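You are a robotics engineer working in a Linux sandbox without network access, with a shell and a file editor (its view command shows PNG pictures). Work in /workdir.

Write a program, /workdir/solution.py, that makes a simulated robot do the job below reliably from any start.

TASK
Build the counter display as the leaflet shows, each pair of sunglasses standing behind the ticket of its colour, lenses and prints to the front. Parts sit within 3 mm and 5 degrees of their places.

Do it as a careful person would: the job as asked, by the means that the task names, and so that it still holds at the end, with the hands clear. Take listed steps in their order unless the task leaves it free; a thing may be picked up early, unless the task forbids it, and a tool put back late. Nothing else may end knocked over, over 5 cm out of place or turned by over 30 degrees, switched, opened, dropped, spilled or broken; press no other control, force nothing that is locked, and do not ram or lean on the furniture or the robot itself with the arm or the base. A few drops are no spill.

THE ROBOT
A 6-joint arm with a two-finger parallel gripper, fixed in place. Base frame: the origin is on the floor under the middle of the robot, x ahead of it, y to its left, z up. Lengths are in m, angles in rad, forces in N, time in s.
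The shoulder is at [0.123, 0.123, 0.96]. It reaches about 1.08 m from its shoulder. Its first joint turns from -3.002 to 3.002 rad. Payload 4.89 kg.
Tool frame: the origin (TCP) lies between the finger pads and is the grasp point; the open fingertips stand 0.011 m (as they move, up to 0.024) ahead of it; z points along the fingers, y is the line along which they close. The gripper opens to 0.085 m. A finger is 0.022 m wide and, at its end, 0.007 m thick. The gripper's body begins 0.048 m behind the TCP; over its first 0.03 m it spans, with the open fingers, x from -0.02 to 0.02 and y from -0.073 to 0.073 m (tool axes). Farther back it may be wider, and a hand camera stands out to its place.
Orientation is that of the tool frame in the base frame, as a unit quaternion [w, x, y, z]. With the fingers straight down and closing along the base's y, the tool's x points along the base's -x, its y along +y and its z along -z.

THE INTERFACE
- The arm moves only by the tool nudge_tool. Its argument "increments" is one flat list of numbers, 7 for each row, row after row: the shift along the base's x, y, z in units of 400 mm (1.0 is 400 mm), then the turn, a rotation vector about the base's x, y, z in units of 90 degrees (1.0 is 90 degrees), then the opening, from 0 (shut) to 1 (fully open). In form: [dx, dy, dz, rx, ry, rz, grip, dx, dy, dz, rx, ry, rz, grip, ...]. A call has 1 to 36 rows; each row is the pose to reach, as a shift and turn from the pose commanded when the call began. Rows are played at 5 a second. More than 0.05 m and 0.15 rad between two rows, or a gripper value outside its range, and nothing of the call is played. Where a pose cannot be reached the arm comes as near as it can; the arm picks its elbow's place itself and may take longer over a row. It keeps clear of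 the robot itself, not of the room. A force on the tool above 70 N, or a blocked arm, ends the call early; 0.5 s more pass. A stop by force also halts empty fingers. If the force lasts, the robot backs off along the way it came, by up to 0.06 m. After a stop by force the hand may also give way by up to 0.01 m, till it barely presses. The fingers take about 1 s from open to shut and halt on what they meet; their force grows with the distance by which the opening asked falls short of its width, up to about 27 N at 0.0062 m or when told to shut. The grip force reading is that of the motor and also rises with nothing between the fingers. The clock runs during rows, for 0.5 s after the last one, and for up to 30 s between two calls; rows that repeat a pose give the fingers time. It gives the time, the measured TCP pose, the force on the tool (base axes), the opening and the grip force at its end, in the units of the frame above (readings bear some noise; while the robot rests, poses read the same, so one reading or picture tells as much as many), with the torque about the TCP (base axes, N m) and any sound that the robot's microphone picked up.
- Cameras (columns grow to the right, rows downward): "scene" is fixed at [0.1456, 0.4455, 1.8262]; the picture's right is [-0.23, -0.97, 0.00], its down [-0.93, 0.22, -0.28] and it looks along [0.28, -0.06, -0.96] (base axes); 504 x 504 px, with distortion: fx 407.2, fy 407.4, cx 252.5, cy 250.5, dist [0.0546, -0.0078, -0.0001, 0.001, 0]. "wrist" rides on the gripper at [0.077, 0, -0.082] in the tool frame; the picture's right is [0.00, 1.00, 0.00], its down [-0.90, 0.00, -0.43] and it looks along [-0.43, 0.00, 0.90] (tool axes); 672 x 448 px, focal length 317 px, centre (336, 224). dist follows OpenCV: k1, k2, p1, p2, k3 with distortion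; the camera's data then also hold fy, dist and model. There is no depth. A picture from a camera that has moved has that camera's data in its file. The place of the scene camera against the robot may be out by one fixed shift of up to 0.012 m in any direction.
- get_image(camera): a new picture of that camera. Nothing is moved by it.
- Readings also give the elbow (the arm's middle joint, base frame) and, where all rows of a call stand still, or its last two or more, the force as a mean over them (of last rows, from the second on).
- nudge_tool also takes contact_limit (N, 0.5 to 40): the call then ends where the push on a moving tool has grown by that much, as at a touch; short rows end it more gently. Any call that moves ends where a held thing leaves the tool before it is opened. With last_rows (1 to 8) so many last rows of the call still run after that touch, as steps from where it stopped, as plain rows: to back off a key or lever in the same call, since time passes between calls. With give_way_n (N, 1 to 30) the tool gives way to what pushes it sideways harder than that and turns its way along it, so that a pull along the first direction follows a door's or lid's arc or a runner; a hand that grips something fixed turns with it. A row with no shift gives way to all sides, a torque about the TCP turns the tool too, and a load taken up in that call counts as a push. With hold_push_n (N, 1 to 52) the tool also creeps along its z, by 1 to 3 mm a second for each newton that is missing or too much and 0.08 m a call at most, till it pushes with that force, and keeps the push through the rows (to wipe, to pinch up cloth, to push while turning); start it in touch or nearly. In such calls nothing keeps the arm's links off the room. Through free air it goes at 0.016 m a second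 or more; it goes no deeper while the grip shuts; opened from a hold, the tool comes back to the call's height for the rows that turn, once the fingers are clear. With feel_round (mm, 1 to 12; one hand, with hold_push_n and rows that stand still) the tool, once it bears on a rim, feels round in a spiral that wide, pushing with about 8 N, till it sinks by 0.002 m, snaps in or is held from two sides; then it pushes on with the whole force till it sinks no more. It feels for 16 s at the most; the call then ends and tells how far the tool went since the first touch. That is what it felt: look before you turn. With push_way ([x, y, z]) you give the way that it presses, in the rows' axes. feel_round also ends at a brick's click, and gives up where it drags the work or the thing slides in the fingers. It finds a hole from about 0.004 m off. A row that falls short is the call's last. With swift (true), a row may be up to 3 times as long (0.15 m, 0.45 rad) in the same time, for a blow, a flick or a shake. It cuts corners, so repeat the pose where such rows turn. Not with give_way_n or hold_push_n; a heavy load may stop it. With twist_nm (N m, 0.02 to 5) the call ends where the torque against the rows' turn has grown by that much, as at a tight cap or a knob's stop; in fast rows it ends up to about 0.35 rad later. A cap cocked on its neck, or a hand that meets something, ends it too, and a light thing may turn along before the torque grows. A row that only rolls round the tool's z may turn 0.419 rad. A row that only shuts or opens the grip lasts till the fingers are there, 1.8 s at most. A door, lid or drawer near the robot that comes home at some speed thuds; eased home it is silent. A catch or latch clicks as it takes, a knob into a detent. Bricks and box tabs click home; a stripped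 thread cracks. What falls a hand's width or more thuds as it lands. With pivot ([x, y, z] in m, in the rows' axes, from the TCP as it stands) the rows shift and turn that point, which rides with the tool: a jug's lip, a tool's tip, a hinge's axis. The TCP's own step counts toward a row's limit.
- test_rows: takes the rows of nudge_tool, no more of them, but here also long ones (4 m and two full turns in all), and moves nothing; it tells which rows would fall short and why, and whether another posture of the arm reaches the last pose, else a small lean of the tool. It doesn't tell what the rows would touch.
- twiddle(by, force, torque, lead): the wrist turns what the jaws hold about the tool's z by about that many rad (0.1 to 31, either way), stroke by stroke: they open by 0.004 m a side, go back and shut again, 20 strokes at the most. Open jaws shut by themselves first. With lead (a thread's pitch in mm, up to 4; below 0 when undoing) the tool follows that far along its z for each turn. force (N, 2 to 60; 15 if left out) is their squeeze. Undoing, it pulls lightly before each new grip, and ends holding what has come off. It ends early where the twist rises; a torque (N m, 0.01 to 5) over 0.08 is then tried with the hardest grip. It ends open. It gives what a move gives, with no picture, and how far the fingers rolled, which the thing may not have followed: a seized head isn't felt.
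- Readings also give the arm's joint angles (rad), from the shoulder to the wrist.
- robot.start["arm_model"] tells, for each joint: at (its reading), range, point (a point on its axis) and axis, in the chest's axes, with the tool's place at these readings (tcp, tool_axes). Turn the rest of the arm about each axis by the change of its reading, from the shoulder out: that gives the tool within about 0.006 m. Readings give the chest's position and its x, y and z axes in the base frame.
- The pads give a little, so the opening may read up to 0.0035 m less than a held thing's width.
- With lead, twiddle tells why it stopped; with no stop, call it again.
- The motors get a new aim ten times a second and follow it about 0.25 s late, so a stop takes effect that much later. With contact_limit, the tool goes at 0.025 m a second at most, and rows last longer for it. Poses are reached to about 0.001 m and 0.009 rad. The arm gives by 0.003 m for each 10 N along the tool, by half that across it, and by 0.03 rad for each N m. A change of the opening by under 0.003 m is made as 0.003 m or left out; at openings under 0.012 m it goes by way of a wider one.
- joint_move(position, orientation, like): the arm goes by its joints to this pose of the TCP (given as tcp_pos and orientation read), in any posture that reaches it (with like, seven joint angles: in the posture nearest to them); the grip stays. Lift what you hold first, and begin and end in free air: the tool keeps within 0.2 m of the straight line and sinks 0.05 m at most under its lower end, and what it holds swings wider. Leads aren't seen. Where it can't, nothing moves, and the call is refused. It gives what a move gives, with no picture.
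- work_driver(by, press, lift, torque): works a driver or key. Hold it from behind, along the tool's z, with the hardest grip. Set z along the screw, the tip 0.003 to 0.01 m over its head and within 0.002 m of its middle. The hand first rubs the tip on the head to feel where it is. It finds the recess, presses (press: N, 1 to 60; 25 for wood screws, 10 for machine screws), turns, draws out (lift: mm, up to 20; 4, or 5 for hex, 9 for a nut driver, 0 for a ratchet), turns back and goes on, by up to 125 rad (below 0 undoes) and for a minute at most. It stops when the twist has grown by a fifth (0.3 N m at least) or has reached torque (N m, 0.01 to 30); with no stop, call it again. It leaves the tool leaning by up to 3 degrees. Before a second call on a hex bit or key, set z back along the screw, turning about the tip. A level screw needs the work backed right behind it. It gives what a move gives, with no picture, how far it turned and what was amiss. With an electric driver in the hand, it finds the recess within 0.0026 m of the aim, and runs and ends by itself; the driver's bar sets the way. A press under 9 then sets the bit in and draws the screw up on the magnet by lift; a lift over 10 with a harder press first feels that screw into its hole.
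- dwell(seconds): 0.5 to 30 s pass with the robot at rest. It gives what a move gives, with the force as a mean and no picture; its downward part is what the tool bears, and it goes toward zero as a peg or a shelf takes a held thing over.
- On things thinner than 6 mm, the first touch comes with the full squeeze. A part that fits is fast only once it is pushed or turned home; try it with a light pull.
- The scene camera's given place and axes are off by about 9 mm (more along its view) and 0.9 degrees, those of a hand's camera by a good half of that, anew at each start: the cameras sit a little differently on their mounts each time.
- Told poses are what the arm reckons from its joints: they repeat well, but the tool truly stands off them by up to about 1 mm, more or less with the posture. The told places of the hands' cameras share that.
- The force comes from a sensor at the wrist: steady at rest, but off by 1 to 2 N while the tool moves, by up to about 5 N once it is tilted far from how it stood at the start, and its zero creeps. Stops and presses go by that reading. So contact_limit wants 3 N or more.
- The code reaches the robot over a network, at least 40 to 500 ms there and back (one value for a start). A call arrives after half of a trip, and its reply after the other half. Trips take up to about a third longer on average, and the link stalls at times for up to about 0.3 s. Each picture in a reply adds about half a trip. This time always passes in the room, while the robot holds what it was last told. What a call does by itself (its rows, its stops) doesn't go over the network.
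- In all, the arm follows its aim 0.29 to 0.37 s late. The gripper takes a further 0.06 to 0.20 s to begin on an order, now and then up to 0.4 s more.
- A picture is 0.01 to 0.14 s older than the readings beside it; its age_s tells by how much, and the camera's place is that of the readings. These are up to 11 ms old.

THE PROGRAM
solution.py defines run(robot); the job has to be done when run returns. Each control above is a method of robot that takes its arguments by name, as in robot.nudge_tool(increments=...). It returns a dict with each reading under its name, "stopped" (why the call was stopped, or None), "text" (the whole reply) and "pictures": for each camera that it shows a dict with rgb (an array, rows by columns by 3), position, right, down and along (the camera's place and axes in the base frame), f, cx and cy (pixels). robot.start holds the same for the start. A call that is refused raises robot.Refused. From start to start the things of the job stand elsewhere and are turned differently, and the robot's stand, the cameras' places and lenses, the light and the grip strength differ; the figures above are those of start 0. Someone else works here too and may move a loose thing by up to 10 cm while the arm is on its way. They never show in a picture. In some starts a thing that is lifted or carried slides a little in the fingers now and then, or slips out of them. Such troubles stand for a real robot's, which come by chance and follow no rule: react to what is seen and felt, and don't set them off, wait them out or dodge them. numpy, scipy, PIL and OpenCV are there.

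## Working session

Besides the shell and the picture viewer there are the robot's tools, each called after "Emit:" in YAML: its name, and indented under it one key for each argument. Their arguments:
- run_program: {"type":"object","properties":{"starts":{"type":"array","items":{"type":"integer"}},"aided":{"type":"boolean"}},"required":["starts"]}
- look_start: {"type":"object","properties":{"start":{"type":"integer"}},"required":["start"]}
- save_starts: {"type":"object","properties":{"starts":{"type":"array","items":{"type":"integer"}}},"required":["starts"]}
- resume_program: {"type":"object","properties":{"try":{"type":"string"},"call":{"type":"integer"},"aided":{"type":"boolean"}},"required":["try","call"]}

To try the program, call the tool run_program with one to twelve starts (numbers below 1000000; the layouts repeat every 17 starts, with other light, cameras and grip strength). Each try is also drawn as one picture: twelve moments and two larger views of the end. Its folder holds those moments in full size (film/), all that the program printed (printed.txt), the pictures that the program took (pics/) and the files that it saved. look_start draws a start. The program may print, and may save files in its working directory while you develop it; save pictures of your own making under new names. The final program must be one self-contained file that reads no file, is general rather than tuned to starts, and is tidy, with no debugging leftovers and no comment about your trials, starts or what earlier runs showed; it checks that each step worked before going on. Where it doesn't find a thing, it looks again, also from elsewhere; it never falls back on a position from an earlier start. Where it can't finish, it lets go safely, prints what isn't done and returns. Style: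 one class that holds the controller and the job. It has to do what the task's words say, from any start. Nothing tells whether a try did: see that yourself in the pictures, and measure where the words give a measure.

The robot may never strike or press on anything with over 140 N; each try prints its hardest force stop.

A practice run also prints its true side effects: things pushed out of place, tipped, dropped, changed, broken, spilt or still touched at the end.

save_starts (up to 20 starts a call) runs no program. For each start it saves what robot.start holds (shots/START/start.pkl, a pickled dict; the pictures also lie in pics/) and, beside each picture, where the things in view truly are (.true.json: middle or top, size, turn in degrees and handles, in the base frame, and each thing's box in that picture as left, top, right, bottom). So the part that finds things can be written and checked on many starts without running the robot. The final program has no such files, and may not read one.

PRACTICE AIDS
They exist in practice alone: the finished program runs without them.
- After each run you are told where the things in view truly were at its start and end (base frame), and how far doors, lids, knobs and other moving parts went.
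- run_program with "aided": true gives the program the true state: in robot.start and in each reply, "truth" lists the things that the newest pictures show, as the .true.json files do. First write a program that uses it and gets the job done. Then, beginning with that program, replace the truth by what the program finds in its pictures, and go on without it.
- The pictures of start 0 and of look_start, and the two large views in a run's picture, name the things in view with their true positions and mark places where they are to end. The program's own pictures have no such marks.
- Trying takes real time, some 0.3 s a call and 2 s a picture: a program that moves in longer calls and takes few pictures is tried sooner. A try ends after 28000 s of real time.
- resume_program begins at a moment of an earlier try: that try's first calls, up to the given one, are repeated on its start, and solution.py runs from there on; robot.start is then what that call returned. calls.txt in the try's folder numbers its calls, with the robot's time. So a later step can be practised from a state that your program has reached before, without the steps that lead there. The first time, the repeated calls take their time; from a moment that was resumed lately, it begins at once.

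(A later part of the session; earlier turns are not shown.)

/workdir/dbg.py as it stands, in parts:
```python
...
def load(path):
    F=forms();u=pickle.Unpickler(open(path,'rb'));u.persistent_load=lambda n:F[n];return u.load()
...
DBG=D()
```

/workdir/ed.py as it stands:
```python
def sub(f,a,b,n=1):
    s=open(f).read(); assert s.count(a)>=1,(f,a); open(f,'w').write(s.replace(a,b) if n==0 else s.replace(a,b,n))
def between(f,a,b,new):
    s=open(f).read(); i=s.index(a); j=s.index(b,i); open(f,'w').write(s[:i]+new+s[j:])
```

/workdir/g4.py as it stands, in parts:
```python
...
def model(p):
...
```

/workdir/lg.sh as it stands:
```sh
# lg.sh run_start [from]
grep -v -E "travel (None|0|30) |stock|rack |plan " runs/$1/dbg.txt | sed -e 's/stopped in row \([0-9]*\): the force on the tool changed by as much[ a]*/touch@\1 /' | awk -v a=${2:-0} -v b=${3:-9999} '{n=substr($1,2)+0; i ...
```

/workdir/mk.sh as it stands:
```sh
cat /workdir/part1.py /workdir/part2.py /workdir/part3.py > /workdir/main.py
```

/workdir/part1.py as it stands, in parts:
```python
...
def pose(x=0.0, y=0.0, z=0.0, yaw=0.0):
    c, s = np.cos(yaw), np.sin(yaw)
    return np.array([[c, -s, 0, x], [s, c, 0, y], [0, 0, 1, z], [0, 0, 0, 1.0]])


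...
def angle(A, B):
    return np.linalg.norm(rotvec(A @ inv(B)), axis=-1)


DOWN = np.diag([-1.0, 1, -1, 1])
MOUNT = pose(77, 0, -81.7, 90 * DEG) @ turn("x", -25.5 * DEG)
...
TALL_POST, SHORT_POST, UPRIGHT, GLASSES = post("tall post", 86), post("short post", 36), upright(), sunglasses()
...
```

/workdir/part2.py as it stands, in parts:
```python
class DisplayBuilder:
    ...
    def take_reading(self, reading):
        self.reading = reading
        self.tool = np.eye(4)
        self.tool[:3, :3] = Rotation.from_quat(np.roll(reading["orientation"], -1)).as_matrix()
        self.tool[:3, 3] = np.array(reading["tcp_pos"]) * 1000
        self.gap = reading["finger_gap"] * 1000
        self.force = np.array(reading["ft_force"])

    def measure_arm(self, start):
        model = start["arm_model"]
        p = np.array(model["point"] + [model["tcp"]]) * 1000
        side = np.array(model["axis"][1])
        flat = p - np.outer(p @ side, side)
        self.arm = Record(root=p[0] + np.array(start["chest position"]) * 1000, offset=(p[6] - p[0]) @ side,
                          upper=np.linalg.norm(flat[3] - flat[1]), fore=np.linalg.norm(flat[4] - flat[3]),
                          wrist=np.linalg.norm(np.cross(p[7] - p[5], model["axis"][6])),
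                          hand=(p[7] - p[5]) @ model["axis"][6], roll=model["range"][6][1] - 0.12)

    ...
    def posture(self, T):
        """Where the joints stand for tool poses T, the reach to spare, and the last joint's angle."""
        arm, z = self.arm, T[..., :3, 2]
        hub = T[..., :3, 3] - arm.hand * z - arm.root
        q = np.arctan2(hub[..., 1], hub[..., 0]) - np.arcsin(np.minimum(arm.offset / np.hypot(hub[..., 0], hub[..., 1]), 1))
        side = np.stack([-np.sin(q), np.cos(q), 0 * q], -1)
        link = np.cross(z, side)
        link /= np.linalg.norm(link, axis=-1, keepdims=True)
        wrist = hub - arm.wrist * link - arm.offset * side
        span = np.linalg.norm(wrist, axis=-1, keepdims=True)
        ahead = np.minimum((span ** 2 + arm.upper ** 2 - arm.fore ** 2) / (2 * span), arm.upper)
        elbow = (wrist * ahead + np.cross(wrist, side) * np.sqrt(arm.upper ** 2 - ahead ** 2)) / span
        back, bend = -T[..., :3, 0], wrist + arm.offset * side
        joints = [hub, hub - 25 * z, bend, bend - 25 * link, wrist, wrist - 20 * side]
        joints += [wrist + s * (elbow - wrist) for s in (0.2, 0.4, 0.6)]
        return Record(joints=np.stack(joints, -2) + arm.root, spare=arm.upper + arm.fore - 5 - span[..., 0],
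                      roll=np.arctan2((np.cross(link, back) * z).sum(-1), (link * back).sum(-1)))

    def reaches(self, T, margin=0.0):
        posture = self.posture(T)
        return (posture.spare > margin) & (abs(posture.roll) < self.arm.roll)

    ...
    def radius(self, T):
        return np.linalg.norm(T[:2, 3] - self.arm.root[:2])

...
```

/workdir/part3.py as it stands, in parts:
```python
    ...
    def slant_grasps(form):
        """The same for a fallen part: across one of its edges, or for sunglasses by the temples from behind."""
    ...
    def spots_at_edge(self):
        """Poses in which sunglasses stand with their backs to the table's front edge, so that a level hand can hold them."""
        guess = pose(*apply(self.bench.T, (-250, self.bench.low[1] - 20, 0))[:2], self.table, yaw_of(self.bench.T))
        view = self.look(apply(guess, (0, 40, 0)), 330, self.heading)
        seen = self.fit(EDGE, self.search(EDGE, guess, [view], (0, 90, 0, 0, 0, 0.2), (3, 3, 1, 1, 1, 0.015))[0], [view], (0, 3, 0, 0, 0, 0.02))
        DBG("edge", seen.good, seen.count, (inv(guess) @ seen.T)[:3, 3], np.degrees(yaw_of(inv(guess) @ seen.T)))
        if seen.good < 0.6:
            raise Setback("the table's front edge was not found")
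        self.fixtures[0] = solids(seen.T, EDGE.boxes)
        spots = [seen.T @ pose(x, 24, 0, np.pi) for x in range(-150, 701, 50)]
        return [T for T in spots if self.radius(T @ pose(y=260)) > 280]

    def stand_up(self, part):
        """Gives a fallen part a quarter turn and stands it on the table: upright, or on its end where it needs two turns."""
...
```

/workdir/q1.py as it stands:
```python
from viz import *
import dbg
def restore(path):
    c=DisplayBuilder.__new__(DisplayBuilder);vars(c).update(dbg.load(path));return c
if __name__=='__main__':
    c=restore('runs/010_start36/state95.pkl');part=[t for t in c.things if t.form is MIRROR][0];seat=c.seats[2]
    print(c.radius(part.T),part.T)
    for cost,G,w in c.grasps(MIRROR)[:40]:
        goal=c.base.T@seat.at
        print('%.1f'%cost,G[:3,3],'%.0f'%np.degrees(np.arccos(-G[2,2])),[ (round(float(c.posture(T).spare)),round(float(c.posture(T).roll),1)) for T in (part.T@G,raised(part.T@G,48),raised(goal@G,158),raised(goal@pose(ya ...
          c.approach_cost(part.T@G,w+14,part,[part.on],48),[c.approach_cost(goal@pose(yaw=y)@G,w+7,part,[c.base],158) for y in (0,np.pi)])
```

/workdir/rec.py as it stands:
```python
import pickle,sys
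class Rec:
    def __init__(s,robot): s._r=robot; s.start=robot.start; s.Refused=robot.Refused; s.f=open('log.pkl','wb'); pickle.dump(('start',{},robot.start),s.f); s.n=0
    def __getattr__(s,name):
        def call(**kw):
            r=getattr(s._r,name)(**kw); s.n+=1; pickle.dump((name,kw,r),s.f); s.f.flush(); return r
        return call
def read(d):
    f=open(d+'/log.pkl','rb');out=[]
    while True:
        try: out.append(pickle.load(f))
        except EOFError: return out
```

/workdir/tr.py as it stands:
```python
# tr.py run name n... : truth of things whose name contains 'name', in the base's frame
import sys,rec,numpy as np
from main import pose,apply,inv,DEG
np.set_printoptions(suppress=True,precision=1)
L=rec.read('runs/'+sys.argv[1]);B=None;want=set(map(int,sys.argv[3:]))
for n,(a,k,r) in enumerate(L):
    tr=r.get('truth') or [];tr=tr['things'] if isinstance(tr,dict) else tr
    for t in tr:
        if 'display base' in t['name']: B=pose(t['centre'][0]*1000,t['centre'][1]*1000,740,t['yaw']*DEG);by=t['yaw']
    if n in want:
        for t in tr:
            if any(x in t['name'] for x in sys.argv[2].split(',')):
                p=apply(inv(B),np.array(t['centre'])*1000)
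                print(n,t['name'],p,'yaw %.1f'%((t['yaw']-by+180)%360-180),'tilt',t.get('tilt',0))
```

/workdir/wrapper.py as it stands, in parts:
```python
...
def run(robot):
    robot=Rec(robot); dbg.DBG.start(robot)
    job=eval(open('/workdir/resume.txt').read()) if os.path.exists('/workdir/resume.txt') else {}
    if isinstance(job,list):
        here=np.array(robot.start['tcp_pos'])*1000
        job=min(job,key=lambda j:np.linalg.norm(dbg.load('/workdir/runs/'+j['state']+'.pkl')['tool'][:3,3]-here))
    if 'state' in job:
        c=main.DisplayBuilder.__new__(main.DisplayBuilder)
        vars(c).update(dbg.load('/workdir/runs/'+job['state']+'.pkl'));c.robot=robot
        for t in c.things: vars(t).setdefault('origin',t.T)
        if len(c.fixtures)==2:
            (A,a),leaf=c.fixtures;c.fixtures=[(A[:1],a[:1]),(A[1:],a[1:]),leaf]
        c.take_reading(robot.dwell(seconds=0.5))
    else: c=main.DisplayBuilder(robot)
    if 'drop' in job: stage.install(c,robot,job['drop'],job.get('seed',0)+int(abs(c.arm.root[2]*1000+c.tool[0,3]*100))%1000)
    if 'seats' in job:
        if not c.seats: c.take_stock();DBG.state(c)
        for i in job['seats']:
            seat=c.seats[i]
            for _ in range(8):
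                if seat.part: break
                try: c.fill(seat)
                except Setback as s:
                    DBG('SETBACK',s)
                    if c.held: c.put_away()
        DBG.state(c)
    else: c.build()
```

```bash
cd /workdir; for r in 026_start64 027_start62 028_start65 029_start61; do echo == $r; sh lg.sh $r | grep -v -E "align|anchor|held|base 0" | uniq | head -40; done
```

```text
== 026_start64
#1 ===== ticket blue [-85.0 -81.5 57.0]
#8 NOTE recover
#16 lettering ticket blue 70.4 16.0 True
#16 grasp 7.08 [0.00 0.00 39.4] 0.00 25.0
#18 pregrasp 0.97 111 [-0.00 0.00 0.00] [-0.00 -0.00 0.00]
#21 gripped 2.70 3.00 [0.90 0.40 0.50] [0.05 -0.01 -0.31]
#28 carrier cradle 0.04 563 [1.10 -1.41 0.82] [0.11 0.06 1.85]
#34 insert (0 0) 6.15 [0.60 -0.50 0.10] [0.02 -0.69 6.15]
#40 placed cradle 1231 (0.11 0.13 [-1.34 1.58 1.09] [0.06 0.07 2.15]) (0.23 0.20 [-9.48 -3.30 3.91] [7.73 -4.31 1.41])
#40 NOTE cradle off
#40 placed ticket 282 (0.33 0.20 [-1.23 -0.94 0.80] [0.04 0.04 -0.40]) (0.49 0.26 [-6.37 2.78 -10.4] [16.3 -22.8 3.49])
#40 NOTE askew
#40 SETBACK the ticket does not sit right
#40 ===== ticket blue [-85.0 -81.5 57.0]
#47 NOTE recover (0.52 0.29 297 base [3.41 -8.42 -11.8] [0.00 0.10 1.00])
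#53 NOTE recover (0.78 0.59 266 None [61.9 191.6 22.4] [0.00 0.00 1.00]) (0.72 0.54 244 None [66.1 195.9 20.1] [0.10 -0.50 0.80]) (0.73 0.53 261 None [67.3 196.9 18.6] [0
#59 NOTE recover (0.87 0.56 237 None [19.1 126.4 22.3] [0.00 0.00 1.00]) (0.53 0.53 340 None [27.1 133.4 11.7] [-0.00 1.00 -0.00]) (0.82 0.53 198 None [20.6 128.9 21.9] [
#65 NOTE recover
#71 NOTE recover
#77 NOTE recover (1.00 0.64 131 None [66.5 -230.3 73.1] [-0.70 -0.30 0.60]) (0.86 0.53 43 None [79.5 -241.3 75.2] [-0.30 -0.40 0.90])
#83 NOTE recover
#89 NOTE recover
#89 SETBACK the ticket was not found again
#89 SETBACK the ticket is lost
== 027_start62
#1 ===== sunglasses green [85.0 16.0 108.0]
#8 NOTE recover (0.51 0.46 1783 None [32.9 -54.5 -9.83] [0.00 1.00 -0.00]) (0.54 0.41 1758 None [32.8 -54.5 -9.19] [-0.00 1.00 -0.00])
#14 NOTE recover (0.56 0.46 1864 None [-0.25 0.31 0.11] [0.00 1.00 -0.00]) (0.57 0.46 1865 None [-0.25 0.32 0.14] [0.00 1.00 -0.00]) (0.56 0.40 1872 None [-0.28 0.41 0.46
#16 edge 1.00 128 [0.03 57.2 0.00] -6.45
#16 NOTE stand up 9.36 [-0.00 0.00 1.00] [249.6 -306.8] [[0.00 -1.00 -0.00] [0.00 20.4 33.5]]
#16 grasp 2.49 [0.00 20.4 33.5] 90.0 24.0
#18 pregrasp 0.59 560 [0.35 0.05 -0.23] [0.00 0.10 -0.00]
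#21 gripped 6.30 6.00 [0.40 0.20 0.30] [-0.02 -0.05 -0.35]
#24 travel 70 0 1.94 [12.1 27.0]
#25   move None [15.1 3.29 70.4] gap 6.30 F [1.60 0.00 0.20] (out of reach, approached as far as the arm can: row 28 (row 28: joint 4 at its end (1 is a)
#25 SETBACK the arm was stopped on its way
#28 rested [0.30 0.20 -0.20] [-0.79 -6.06 -0.04]
#30 ===== sunglasses green [85.0 16.0 108.0]
#37 NOTE recover (0.57 0.45 1877 None [-1.41 2.19 -9.73] [0.00 1.00 -0.00]) (0.56 0.45 1877 None [-1.41 2.18 -9.74] [0.00 1.00 -0.00]) (0.57 0.40 1880 None [-1.51 2.22 -9
#39 edge 1.00 127 [0.00 57.0 0.00] -6.44
#39 NOTE stand up 9.36 [-0.00 -0.00 1.00] [249.5 -306.9] [[0.00 -1.00 -0.00] [0.00 20.4 33.5]]
#39 grasp 2.49 [0.00 20.4 33.5] 90.0 24.0
#41 pregrasp 0.58 546 [-0.19 0.22 -0.11] [0.00 0.24 -0.00]
#44 gripped 6.30 6.00 [0.60 0.50 0.40] [-0.80 -0.10 -0.40]
#47 travel 70 0 1.50 [14.6 27.0]
#48   move None [15.2 4.35 70.0] gap 6.30 F [1.80 0.60 0.30] (out of reach, approached as far as the arm can: row 28 (row 28: joint 4 at its end (1 is a)
#48 SETBACK the arm was stopped on its way
#51   move touch@22 [-0.91 -0.45 8.87] gap 6.30 F [-0.30 0.30 2.00] ()
#51 rested [-0.30 0.30 2.00] [0.01 2.81 0.13]
#53 ===== sunglasses green [85.0 16.0 108.0]
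#60 NOTE recover (0.58 0.45 1888 None [-0.92 4.14 -10.0] [0.00 1.00 -0.00]) (0.57 0.45 1888 None [-0.92 4.15 -10.0] [0.00 1.00 -0.00]) (0.58 0.41 1886 None [-0.95 4.11 -9
#62 edge 1.00 128 [0.05 57.4 0.00] -6.46
#62 NOTE stand up 9.45 [-0.00 0.00 1.00] [249.6 -306.7] [[0.00 -1.00 -0.00] [0.00 20.4 33.5]]
#62 grasp 2.54 [0.00 20.4 33.5] 90.0 24.0
#64 pregrasp 0.59 559 [0.23 0.29 -0.18] [-0.00 -0.04 0.00]
#67 gripped 6.30 6.00 [0.60 0.60 0.30] [-0.39 0.01 0.08]
#70 travel 70 0 1.50 [15.3 27.0]
#71   move None [14.5 4.12 70.3] gap 6.30 F [1.50 -0.10 -0.30] (out of reach, approached as far as the arm can: row 28 (row 28: joint 4 at its end (1 is a)
#71 SETBACK the arm was stopped on its way
#74   move touch@20 [0.05 -0.07 6.06] gap 6.30 F [0.90 1.00 0.50] ()
#74 rested [0.90 1.00 0.50] [0.03 0.06 0.08]
#76 ===== sunglasses green [85.0 16.0 108.0]
#83 NOTE recover (0.57 0.46 1888 None [-0.40 2.05 -9.93] [0.00 1.00 -0.00]) (0.51 0.39 1822 None [0.02 0.13 -9.05] [0.00 1.00 -0.10])
#85 edge 1.00 128 [0.02 57.2 0.00] -6.46
#85 NOTE stand up 9.44 [-0.00 0.00 1.00] [249.5 -307.0] [[0.00 -1.00 -0.00] [0.00 20.4 33.5]]
== 028_start65
#1 ===== header None [0.00 74.0 162.0]
#8 NOTE recover (0.45 0.42 870 None [-78.9 1.88 -139.6] [-0.00 -0.00 1.00]) (0.47 0.32 1038 base [38.4 36.8 -0.80] [0.10 0.30 1.00])
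#14 NOTE recover (0.70 0.53 744 None [23.8 -21.4 -1.51] [0.00 0.00 1.00]) (0.73 0.52 850 None [24.4 -20.4 -1.22] [-0.00 0.10 1.00]) (0.58 0.49 1051 None [18.7 -16.7 -0.60
#16 lettering header None 90.8 23.0 True
#16 grasp 5.24 [0.00 0.00 39.0] 0.00 48.0
#18 pregrasp 0.88 226 [0.19 0.23 -0.38] [0.00 0.01 0.29]
#21 gripped 25.8 26.0 [-0.10 0.20 2.40] [0.01 0.64 -0.38]
#28 carrier upright 0.75 305 [-0.15 -0.04 -0.26] [0.02 -0.00 -0.05]
#28 carrier upright 1.00 28 [1.93 0.49 0.34] [0.05 0.18 0.38]
#31   move touch@19 [-0.05 0.14 4.80] gap 25.8 F [-0.50 0.00 -0.20] ()
#31 insert (0 0) -1.20 [-0.50 0.00 -0.20] [0.13 0.19 -1.20]
#36 placed header 562 (0.93 0.64 [0.95 0.15 -0.36] [0.16 -0.04 -0.17]) (0.93 0.64 [0.95 0.15 -0.36] [0.16 -0.04 -0.17])
== 029_start61
#1 ===== cradle None [-85.0 -62.0 42.0]
#8 NOTE recover
#14 NOTE recover (0.82 0.70 2510 None [0.11 0.12 -0.62] [-0.00 -0.00 1.00]) (0.82 0.70 2510 None [0.11 0.12 -0.62] [-0.00 -0.00 1.00]) (0.82 0.65 2512 None [0.09 0.11 -0.
#14 grasp 7.08 [0.00 0.00 28.9] 0.00 73.0
#16 pregrasp 0.91 738 [0.19 0.44 0.58] [0.00 0.00 -0.01]
#19 gripped 51.1 51.0 [-0.30 -0.20 5.90] [-0.41 0.24 -0.15]
#26 carrier short post 0.76 168 [0.70 0.28 -0.06] [-0.06 -0.06 -0.28]
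#29   move touch@18 [0.11 -0.17 6.66] gap 50.8 F [-0.10 0.50 0.50] ()
#29 insert (0 0) 0.66 [-0.10 0.50 0.50] [0.19 -0.06 0.66]
#34 placed cradle 1584 (0.90 0.66 [0.25 0.03 -0.06] [0.04 0.12 -0.01]) (0.90 0.66 [0.25 0.03 -0.06] [0.04 0.12 -0.01])
#34 NOTE costs [[7.09 7.09 13.2] [12.2 12.2 14.2] [12.4 12.4 100.0]]
#34 ===== cradle None [85.0 -62.0 42.0]
#36 grasp 7.12 [0.00 0.00 24.9] 0.00 73.0
#38 pregrasp 0.88 738 [0.28 0.51 -0.05] [-0.00 -0.00 -0.02]
#41 gripped 50.8 51.0 [-0.20 1.00 0.00] [-0.35 -0.21 0.10]
#48 base 1.00 31 [-0.05 0.24 0.03] -0.01
#48 carrier short post 0.87 168 [0.18 0.74 -0.03] [-0.05 0.13 0.09]
#51   move touch@17 [0.47 -0.14 6.75] gap 50.8 F [0.00 1.00 0.90] ()
#51 insert (0 0) 0.75 [0.00 1.00 0.90] [0.54 0.14 0.75]
#56 placed cradle 1584 (0.87 0.66 [0.77 0.56 -0.32] [0.09 0.12 -0.06]) (0.87 0.66 [0.77 0.56 -0.32] [0.09 0.12 -0.06])
```

```bash
cd /workdir; sh lg.sh 022_start64 256 314 | grep -v -E "align|anchor" | head -40; ls runs/026_start64/film | head -20; python3 tr.py 026_start64 cradle 1 16 28 | head; python3 tr.py 022_start64 cradle 279 290 301 314 | head -20
```

```text
#256 base 0.70 468 [-0.67 -0.01 0.12] -0.05
#256 placed short post 355 (0.85 0.55 [0.31 0.21 0.56] [-0.08 0.21 -0.31]) (0.85 0.55 [0.31 0.21 0.56] [-0.08 0.21 -0.31])
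#256 NOTE costs [[5.22 10.4 5.22 5.22] [5.30 10.5 5.30 5.30] [12.5 13.8 14.3 12.5] [15.9 100.0 12.3 12.3]]
#256 ===== cradle None [-85.0 -62.0 42.0]
#258 grasp 5.15 [0.00 0.00 24.9] 0.00 73.0
#260 pregrasp 0.75 738 [0.05 -0.40 -0.02] [-0.00 0.00 0.08]
#263 gripped 50.9 51.0 [0.70 0.70 0.30] [-0.24 -0.10 0.25]
#266 held cradle  (0.59 0.68 [0.24 -0.03 -0.09] -0.09) 
#268 held cradle  (0.57 0.77 [-0.15 0.07 0.14] -0.11) 
#270 held cradle  (0.57 0.77 [-0.17 0.08 0.19] -0.11) 
#270 base 0.90 105 [0.12 0.64 0.04] 0.09
#270 carrier short post 0.79 168 [0.06 -0.18 0.21] [0.01 -0.06 0.65]
#274   move touch@18 [0.62 0.13 6.30] gap 50.9 F [1.10 0.30 0.80] ()
#274 insert (0 0) 0.30 [1.10 0.30 0.80] [0.46 0.62 0.30]
#279 base 0.83 392 [0.36 -0.37 -0.22] -0.13
#279 placed cradle 1584 (0.74 0.64 [0.08 0.48 0.84] [0.03 0.06 0.16]) (0.74 0.64 [0.08 0.48 0.84] [0.03 0.06 0.16])
#279 NOTE costs [[10.5 5.30 5.30] [13.8 12.6 12.5] [100.0 12.3 12.3]]
#279 ===== cradle None [85.0 -62.0 42.0]
#281 grasp 5.26 [0.00 0.00 24.9] 0.00 73.0
#283 pregrasp 0.78 738 [0.92 -0.19 -0.11] [0.00 0.00 0.02]
#286 gripped 50.9 51.0 [0.40 0.20 1.10] [-0.37 -0.09 0.39]
#289 held cradle  (0.55 0.78 [-0.11 0.02 0.15] -0.06) 
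#291 held cradle  (0.57 0.80 [-0.02 0.02 0.12] -0.08) 
#293 held cradle  (0.58 0.81 [-0.07 0.04 0.14] -0.05) 
#293 base 0.97 95 [-0.13 0.53 0.08] -0.08
#293 carrier short post 0.88 169 [0.05 -0.40 0.59] [-0.17 0.13 0.42]
#296   move touch@17 [0.44 0.08 6.22] gap 50.9 F [1.00 -0.40 1.00] ()
#296 insert (0 0) 0.22 [1.00 -0.40 1.00] [0.24 0.38 0.22]
#301 base 0.71 341 [-0.42 -0.03 -0.36] 0.09
#301 placed cradle 1584 (0.64 0.63 [0.57 0.18 0.97] [0.04 0.27 0.04]) (0.64 0.63 [0.57 0.18 0.97] [0.04 0.27 0.04])
#301 ===== ticket blue [-85.0 -81.5 57.0]
#305 lettering ticket blue 68.2 True
#305 grasp 7.08 [0.00 0.00 39.4] 0.00 25.0
#307 pregrasp 0.99 123 [-0.00 -0.00 -0.00] [0.00 0.00 -0.00]
#310 gripped 2.70 3.00 [0.50 0.00 0.70] [-0.31 0.66 -0.34]
#313 held ticket  (0.27 0.76 [-0.05 0.43 -0.26] -0.03) 
#314   move stopped in row 8: the held thing left the tool; the commande [-11.4 -44.5 -0.27] gap 0.00 F [1.20 1.20 0.20] ()
#314 SETBACK the ticket left the fingers
#314 ===== ticket blue [-85.0 -81.5 57.0]
00_308s.png
01_343s.png
02_364s.png
03_405s.png
04_450s.png
05_475s.png
06_538s.png
07_567s.png
08_630s.png
09_701s.png
10_745s.png
11_805s.png
1 display cradle [-316.4 -245.3   11. ] yaw 165.0 tilt 0
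1 display cradle [-295.1 -151.4   11. ] yaw 3.0 tilt 0
1 display cradle [-312.6  -48.2   11. ] yaw 20.0 tilt 0
1 display cradle [-292.7  153.2   11. ] yaw 60.0 tilt 0
16 display cradle [-316.4 -245.3   11. ] yaw 165.0 tilt 0
16 display cradle [-295.1 -151.4   11. ] yaw 3.0 tilt 0
16 display cradle [-312.6  -48.2   11. ] yaw 20.0 tilt 0
16 display cradle [-292.7  153.2   11. ] yaw 60.0 tilt 0
28 display cradle [-316.4 -245.3   11. ] yaw 165.0 tilt 0
28 display cradle [-295.1 -151.4   11. ] yaw 3.0 tilt 0
279 display cradle [-84.6 -61.1  53. ] yaw 0.0 tilt 0
279 display cradle [-295.1 -151.4   11. ] yaw 3.0 tilt 0
279 display cradle [-312.6  -48.2   11. ] yaw 20.0 tilt 0
279 display cradle [-292.7  153.2   11. ] yaw 60.0 tilt 0
290 display cradle [-84.6 -61.1  53. ] yaw 0.0 tilt 0
290 display cradle [  86.  -115.2   91. ] yaw 0.0 tilt 0
290 display cradle [-312.6  -48.2   11. ] yaw 20.0 tilt 0
290 display cradle [-292.7  153.2   11. ] yaw 60.0 tilt 0
301 display cradle [-84.6 -61.1  53. ] yaw 0.0 tilt 0
301 display cradle [ 85.3 -60.7  53. ] yaw 0.0 tilt 0
301 display cradle [-312.6  -48.2   11. ] yaw 20.0 tilt 0
301 display cradle [-292.7  153.2   11. ] yaw 60.0 tilt 0
314 display cradle [-84.6 -61.1  53. ] yaw 0.0 tilt 0
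314 display cradle [ 85.3 -60.7  53. ] yaw 0.0 tilt 0
314 display cradle [-312.6  -48.2   11. ] yaw 20.0 tilt 0
314 display cradle [-292.7  153.2   11. ] yaw 60.0 tilt 0
```

View /workdir/runs/026_start64/film.png

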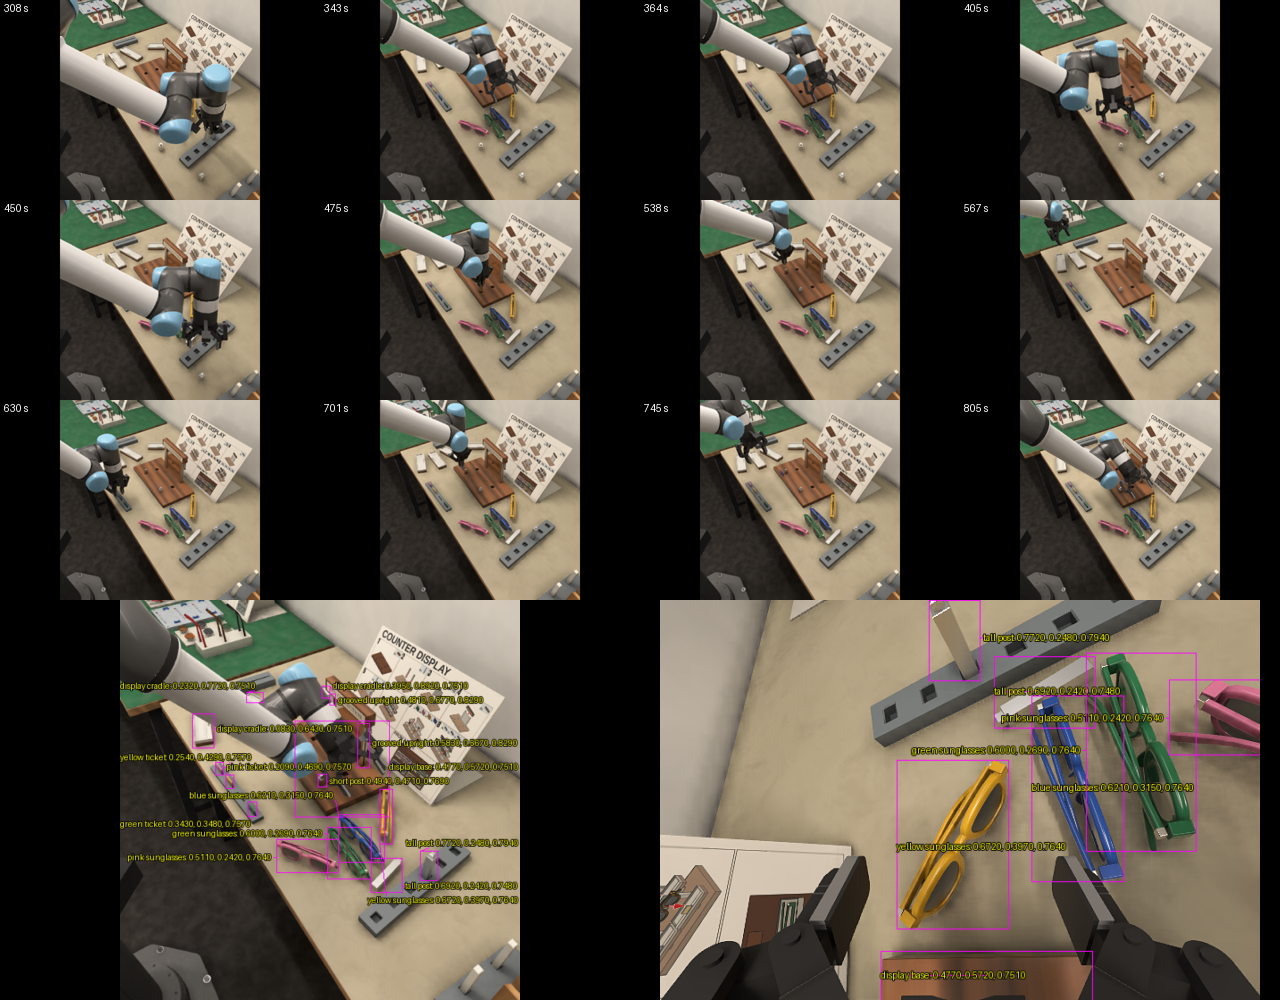

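```bash
cd /workdir; sed -n '250,260p;310,316p' runs/022_start64/calls.txt | cut -c1-150; head -5 runs/026_start64/calls.txt | cut -c1-150; grep -n -E "^(25[0-9]|31[3-6])" runs/026_start64/calls.txt | cut -c1-150 | head; python3 - <<'E'
import rec
L=rec.read('runs/026_start64');print(L[0][2]['time_s'],L[0][2]['tcp_pos'],L[0][2]['text'][:400])
L=rec.read('runs/022_start64');print(L[314][2]['time_s'],L[314][2]['tcp_pos'])
E
```

```text
250 484.8 s nudge_tool
251 489.6 s nudge_tool
252 491.3 s nudge_tool
253 493.7 s nudge_tool
254 493.9 s get_image
255 499.8 s nudge_tool
256 500.0 s get_image
257 515.2 s nudge_tool
258 515.4 s get_image
259 518.9 s nudge_tool
260 519.1 s get_image
310 635.8 s nudge_tool
311 636.0 s get_image
312 638.7 s nudge_tool
313 638.9 s get_image
314 641.3 s nudge_tool
315 643.1 s nudge_tool
316 649.6 s nudge_tool
1 1.6 s nudge_tool
2 6.8 s nudge_tool
3 7.0 s get_image
4 11.2 s nudge_tool
5 11.4 s get_image
250:250 481.9 s nudge_tool
251:251 483.9 s nudge_tool
252:252 485.6 s nudge_tool
253:253 488.0 s nudge_tool
254:254 488.2 s get_image
255:255 494.1 s nudge_tool
256:256 494.3 s get_image
257:257 509.5 s nudge_tool
258:258 509.7 s get_image
259:259 513.2 s nudge_tool
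638.4 [0.343, 0.5653, 0.8886] time_s: 638.4
tcp_pos: [0.343, 0.5653, 0.8886]
orientation: [0.0, 0.403, 0.915, -0.001]
ft_force: [1.2, 0.2, 0.1]
mean force: [1.17, 0.82, -0.01]
torque: [-0.02, 0.18, -0.04]
finger_gap: 0.0
gripper_force: 33.4
joint angles: [0.894, 0.457, 0.0, 1.681, 2.136, 1.573, 1.726]
elbow: [0.1721, 0.1508, 1.341]
joints allow a turn about the tool's z of: [1.222, -4.712]
chest position: [-0.0, 0.0, 0.96]
che
641.3 [0.3323, 0.5213, 0.87]
```

```bash
cd /workdir; python3 - <<'E'
import rec,numpy as np
L=rec.read('runs/027_start62');print(L[25][2]['text']);m=L[0][2]['arm_model'];print(m['range'],m['at'])
E
```

```text
time_s: 1293.0
tcp_pos: [0.5364, 0.2516, 0.8766]
orientation: [-0.627, 0.664, -0.343, 0.219]
ft_force: [1.6, 0.0, 0.2]
torque: [0.0, 0.13, 0.16]
finger_gap: 0.0063
gripper_force: 24.3
joint angles: [-0.162, 1.005, 0.0, 2.377, 4.761, 0.66, -1.581]
elbow: [0.4151, -0.0511, 1.1879]
out of reach, approached as far as the arm can: row 28 (row 28: joint 4 at its end (1 is at the shoulder); short by 0.008 m and 0.087 rad)
joints allow a turn about the tool's z of: [4.538, -1.396]
chest position: [-0.0001, -0.0, 0.9599]
chest axes: [[1.0, 0.0, 0.0], [0.0, 1.0, 0.0], [0.0, 0.0, 1.0]]
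[[-2.96706, 2.96706], [-1.65806, 1.95477], [0.0, 0.0], [0.03491, 2.86234], [-1.15192, 4.76475], [-2.96706, 2.96706], [-3.05433, 3.05433]] [1.08176, 0.23056, 0.0, 1.48213, 1.71444, 1.57219, 1.07931]
```

View /workdir/runs/027_start62/film.png

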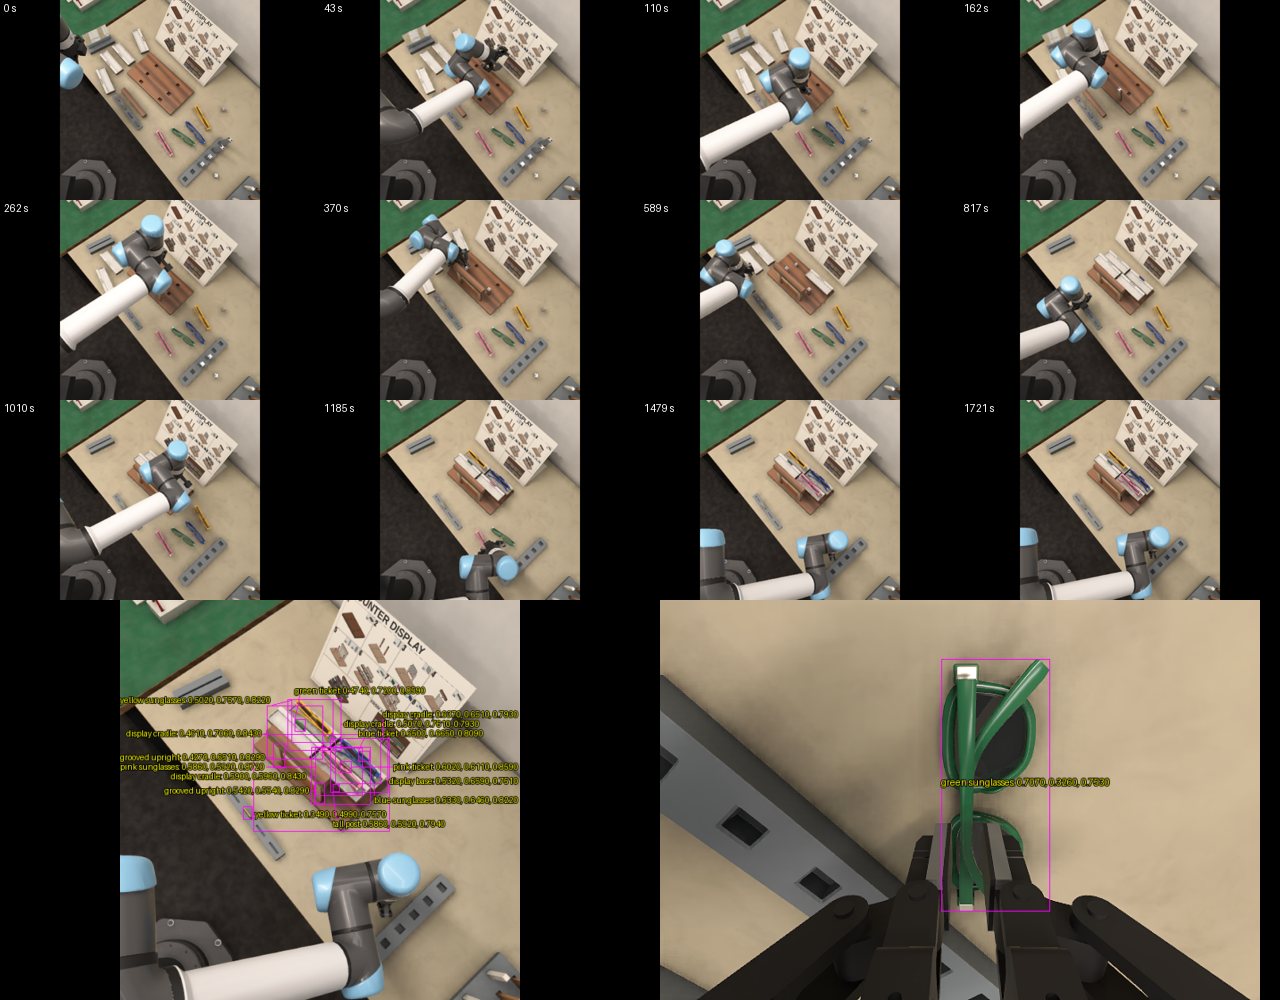

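```bash
cd /workdir; cat > t23.py <<'E'
from ed import *
f='part2.py'
sub(f,'''hand=(p[7] - p[5]) @ model["axis"][6], roll=model["range"][6][1] - 0.12)''','''hand=(p[7] - p[5]) @ model["axis"][6], roll=model["range"][6][1] - 0.12,
                          fold=np.add(model["range"][4], (0.1, -0.1)) - np.pi / 2)''')
sub(f,'''the reach to spare, and the last joint's angle."""''','''the reach to spare, and the angles of the wrist's first and last joints."""''')
sub(f,'''                      roll=np.arctan2((np.cross(link, back) * z).sum(-1), (link * back).sum(-1)))''','''                      fold=angle_about(side, link, wrist - elbow), roll=angle_about(z, link, back))''')
sub(f,'''        return (posture.spare > margin) & (abs(posture.roll) < self.arm.roll)''','''        return (posture.spare > margin) & (abs(posture.roll) < self.arm.roll) & (posture.fold == np.clip(posture.fold, *self.arm.fold))''')
sub('part1.py','''DOWN = np.diag''','''def angle_about(axis, a, b):
    return np.arctan2((np.cross(a, b) * axis).sum(-1), (a * b).sum(-1))


DOWN = np.diag''')
f='part3.py'
sub(f,'''        spots = [seen.T @ pose(x, 24, 0, np.pi) for x in range(-150, 701, 50)]
        return [T for T in spots if self.radius(T @ pose(y=260)) > 280]''','''        spots = [seen.T @ pose(x, 24, 0, np.pi) for x in range(-300, 801, 25)]
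        return [T for T in spots if self.reaches(np.array([T @ G for _, G, _ in self.slant_grasps(GLASSES)])).any()]''')
sub('wrapper.py',"        if len(c.fixtures)==2:","        vars(c.arm).setdefault('fold',np.array([-2.62,3.094]))\n        if len(c.fixtures)==2:")
sub('q1.py',"vars(c).update(dbg.load(path));","vars(c).update(dbg.load(path));vars(c.arm).setdefault('fold',np.array([-2.62,3.094]));")
E
python3 t23.py && sh mk.sh && cp wrapper.py solution.py && cat > t22.py <<'E'
from q1 import *
import time
dbg.DBG.echo=True
d='runs/027_start62';c=restore(d+'/state30.pkl');part=[t for t in c.things if t.astray][0]
L=rec.read(d)
for n in (21,24,25,48):
    c.take_reading(L[n][2]);print(c.posture(c.tool).fold+np.pi/2,L[n][2]['joint angles'] if 'joint angles' in L[n][2] else [k for k in L[n][2]])
_,V,F,L=load(d,{39})
c.look=lambda *a:V[39]
def stop(*a): raise SystemExit
c.pick=stop;t=time.time()
try: c.stand_up(part)
finally: print(time.time()-t)
E
python3 t22.py
```

```text
2.250177168531207 [0.241, 0.778, 0.0, 1.47, 2.25, 1.569, -0.016]Traceback (most recent call last):
  File "/workdir/t22.py", line 7, in <module>
    c.take_reading(L[n][2]);print(c.posture(c.tool).fold+np.pi/2,L[n][2]['joint angles'] if 'joint angles' in L[n][2] else [k for k in L[n][2]])
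    ~~~~~~~~~~~~~~^^^^^^^^^
  File "/workdir/main.py", line 415, in take_reading
    self.tool[:3, :3] = Rotation.from_quat(np.roll(reading["orientation"], -1)).as_matrix()
                                                   ~~~~~~~^^^^^^^^^^^^^^^
KeyError: 'orientation'
```

```bash
cd /workdir; sed -i 's/for n in (21,24,25,48)/for n in (21,25,48)/' t22.py; python3 t22.py
```

```text
2.250177168531207 [0.241, 0.778, 0.0, 1.47, 2.25, 1.569, -0.016]
-1.5212092883489805 [-0.162, 1.005, 0.0, 2.377, 4.761, 0.66, -1.581]
-1.5296950912020701 [-0.159, 1.0, 0.0, 2.386, 4.753, 0.668, -1.585]
#0 edge 1.00 127 [0.00 57.0 0.00] -6.44
#0 NOTE stand up 9.36 [-0.00 -0.00 1.00] [-272.2 -248.1] [[0.00 -1.00 -0.00] [0.00 20.4 33.5]]
0.207627534866333
```

Emit:
resume_program:
  try: "022_start62"
  call: 619
  aided: true

```text
start 62: the program ran to its end; ended at 1364 s after 58 calls; force stops 0; side effects: none; picture: runs/030_start62/film.png
truly, at the start (base frame, m): display base middle [0.532, 0.659, 0.751], turned 140.0 degrees; short post middle [0.841, 0.193, 0.763], turned -2.0 degrees; display cradle middle [0.223, 0.644, 0.751], turned -58.0 degrees; blue ticket middle [0.39, 0.454, 0.757], turned -47.0 degrees; blue sunglasses middle [0.738, 0.391, 0.764], turned -48.0 degrees; short post middle [0.883, 0.527, 0.763], turned 107.0 degrees; display cradle middle [0.238, 0.761, 0.751], turned -45.0 degrees; yellow ticket middle [0.349, 0.498, 0.757], turned -47.0 degrees; yellow sunglasses middle [0.766, 0.468, 0.764], turned 120.0 degrees; tall post middle [0.765, 0.236, 0.794], turned -43.0 degrees; display cradle middle [0.299, 0.823, 0.751], turned -45.0 degrees; pink ticket middle [0.308, 0.542, 0.757], turned -47.0 degrees; pink sunglasses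 middle [0.58, 0.319, 0.764], turned 127.0 degrees; tall post middle [0.8, 0.273, 0.794], turned -43.0 degrees; display cradle middle [0.389, 0.918, 0.751], turned 117.0 degrees; green ticket middle [0.431, 0.41, 0.757], turned -47.0 degrees
truly, at the end (base frame, m): display base middle [0.532, 0.659, 0.751], turned 140.0 degrees; display cradle middle [0.507, 0.761, 0.793], turned 140.0 degrees; blue ticket middle [0.65, 0.665, 0.809], turned 139.0 degrees; blue sunglasses middle [0.633, 0.646, 0.822], turned 138.0 degrees; display cradle middle [0.59, 0.596, 0.843], turned 140.0 degrees; yellow ticket middle [0.349, 0.499, 0.757], turned -47.0 degrees; yellow sunglasses middle [0.502, 0.757, 0.822], turned 137.0 degrees; tall post middle [0.586, 0.592, 0.794], turned 50.0 degrees; display cradle middle [0.461, 0.706, 0.843], turned 139.0 degrees; pink ticket middle [0.602, 0.611, 0.859], turned 140.0 degrees; pink sunglasses middle [0.586, 0.592, 0.872], turned 138.0 degrees; display cradle middle [0.637, 0.651, 0.793], turned 140.0 degrees; green ticket middle [0.474, 0.72, 0.859], turned 139.0 degrees; green sunglasses middle [0.457, 0.701, 0.872], turned 140.0 degrees; grooved upright middle [0.542, 0.554, 0.829], turned 140.0 degrees; grooved upright middle [0.427, 0.651, 0.829], turned -40.0 degrees
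```

```bash
cd /workdir; sh lg.sh 030_start62 | head -50
```

```text
#1 ===== sunglasses green [85.0 16.0 108.0]
#8 NOTE recover (0.51 0.45 1787 None [32.9 -54.5 -9.85] [0.00 1.00 -0.00]) (0.50 0.41 1781 None [32.6 -54.4 -9.08] [0.00 1.00 0.00])
#14 NOTE recover (0.55 0.45 1865 None [-0.15 0.29 0.15] [0.00 1.00 -0.00]) (0.54 0.45 1862 None [-0.15 0.28 0.13] [0.00 1.00 -0.00]) (0.55 0.41 1864 None [-0.23 0.29 0.44
#16 edge 1.00 127 [0.03 57.2 0.00] -6.45
#16 NOTE stand up 9.35 [-0.00 0.00 1.00] [-272.1 -247.9] [[0.00 -1.00 -0.00] [0.00 20.4 33.5]]
#16 grasp 2.48 [0.00 20.4 33.5] 90.0 24.0
#18 pregrasp 0.61 559 [0.21 0.09 -0.08] [0.00 0.27 -0.00]
#21 gripped 6.30 6.00 [0.70 0.30 0.30] [-0.73 0.12 0.41]
#22 anchor 0.53 407 [-0.03 -0.03 0.46] 0.05
#24 held sunglasses  (0.17 0.37 [0.12 0.06 -0.32] -0.05) 
#24 travel 70 0 2.54 [12.3 27.0]
#26 held sunglasses  (0.11 0.39 [0.07 0.01 0.06] -0.00) 
#27   move touch@18 [-0.12 0.15 8.07] gap 6.30 F [1.80 -0.10 1.70] ()
#27 rested [1.80 -0.10 1.70] [0.19 -0.02 2.07]
#30 ===== sunglasses green [85.0 16.0 108.0]
#37 NOTE recover (0.73 0.56 1998 None [3.60 7.52 0.27] [-0.00 -0.00 1.00]) (0.73 0.56 1999 None [3.60 7.53 0.24] [-0.00 -0.00 1.00]) (0.76 0.51 1975 None [3.70 7.64 0.29]
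#37 grasp 9.98 [31.3 -0.29 51.5] 24.0 47.4
#39 pregrasp 0.82 618 [-0.55 -0.11 0.12] [-0.00 -0.00 0.01]
#42 gripped 25.2 25.4 [0.90 -0.30 1.40] [-0.20 0.11 0.23]
#43 anchor 0.74 530 [0.53 0.22 -0.04] 0.09
#45 held sunglasses  (0.40 0.72 [0.08 0.02 -0.13] 0.10) 
#45 travel 120 0 1.50 [23.6 10.2]
#47 held sunglasses  (0.44 0.74 [-0.12 0.00 0.00] -0.02) 
#49 held sunglasses  (0.41 0.75 [0.07 0.03 -0.11] 0.05) 
#49 base 1.00 44 [-0.10 -0.45 -0.01] 0.08
#49 carrier cradle 0.90 252 [-0.91 0.04 -0.25] [-0.64 0.11 -0.66]
#51 align [-0.10 0.21 -0.20]
#52 insert (0 0) 2.20 [0.70 -0.20 0.50] [-0.06 -0.14 2.10]
#58 base 0.95 185 [0.02 -0.21 -0.58] 0.02
#58 placed cradle 576 (0.84 0.62 [-0.88 -0.12 0.14] [-1.04 0.14 -0.62]) (0.84 0.62 [-0.88 -0.12 0.14] [-1.04 0.14 -0.62])
#58 placed sunglasses 1015 (0.65 0.48 [-0.10 0.32 0.45] [-0.33 -0.01 0.09]) (0.65 0.49 [0.03 0.23 0.75] [-0.67 0.01 0.19])
```

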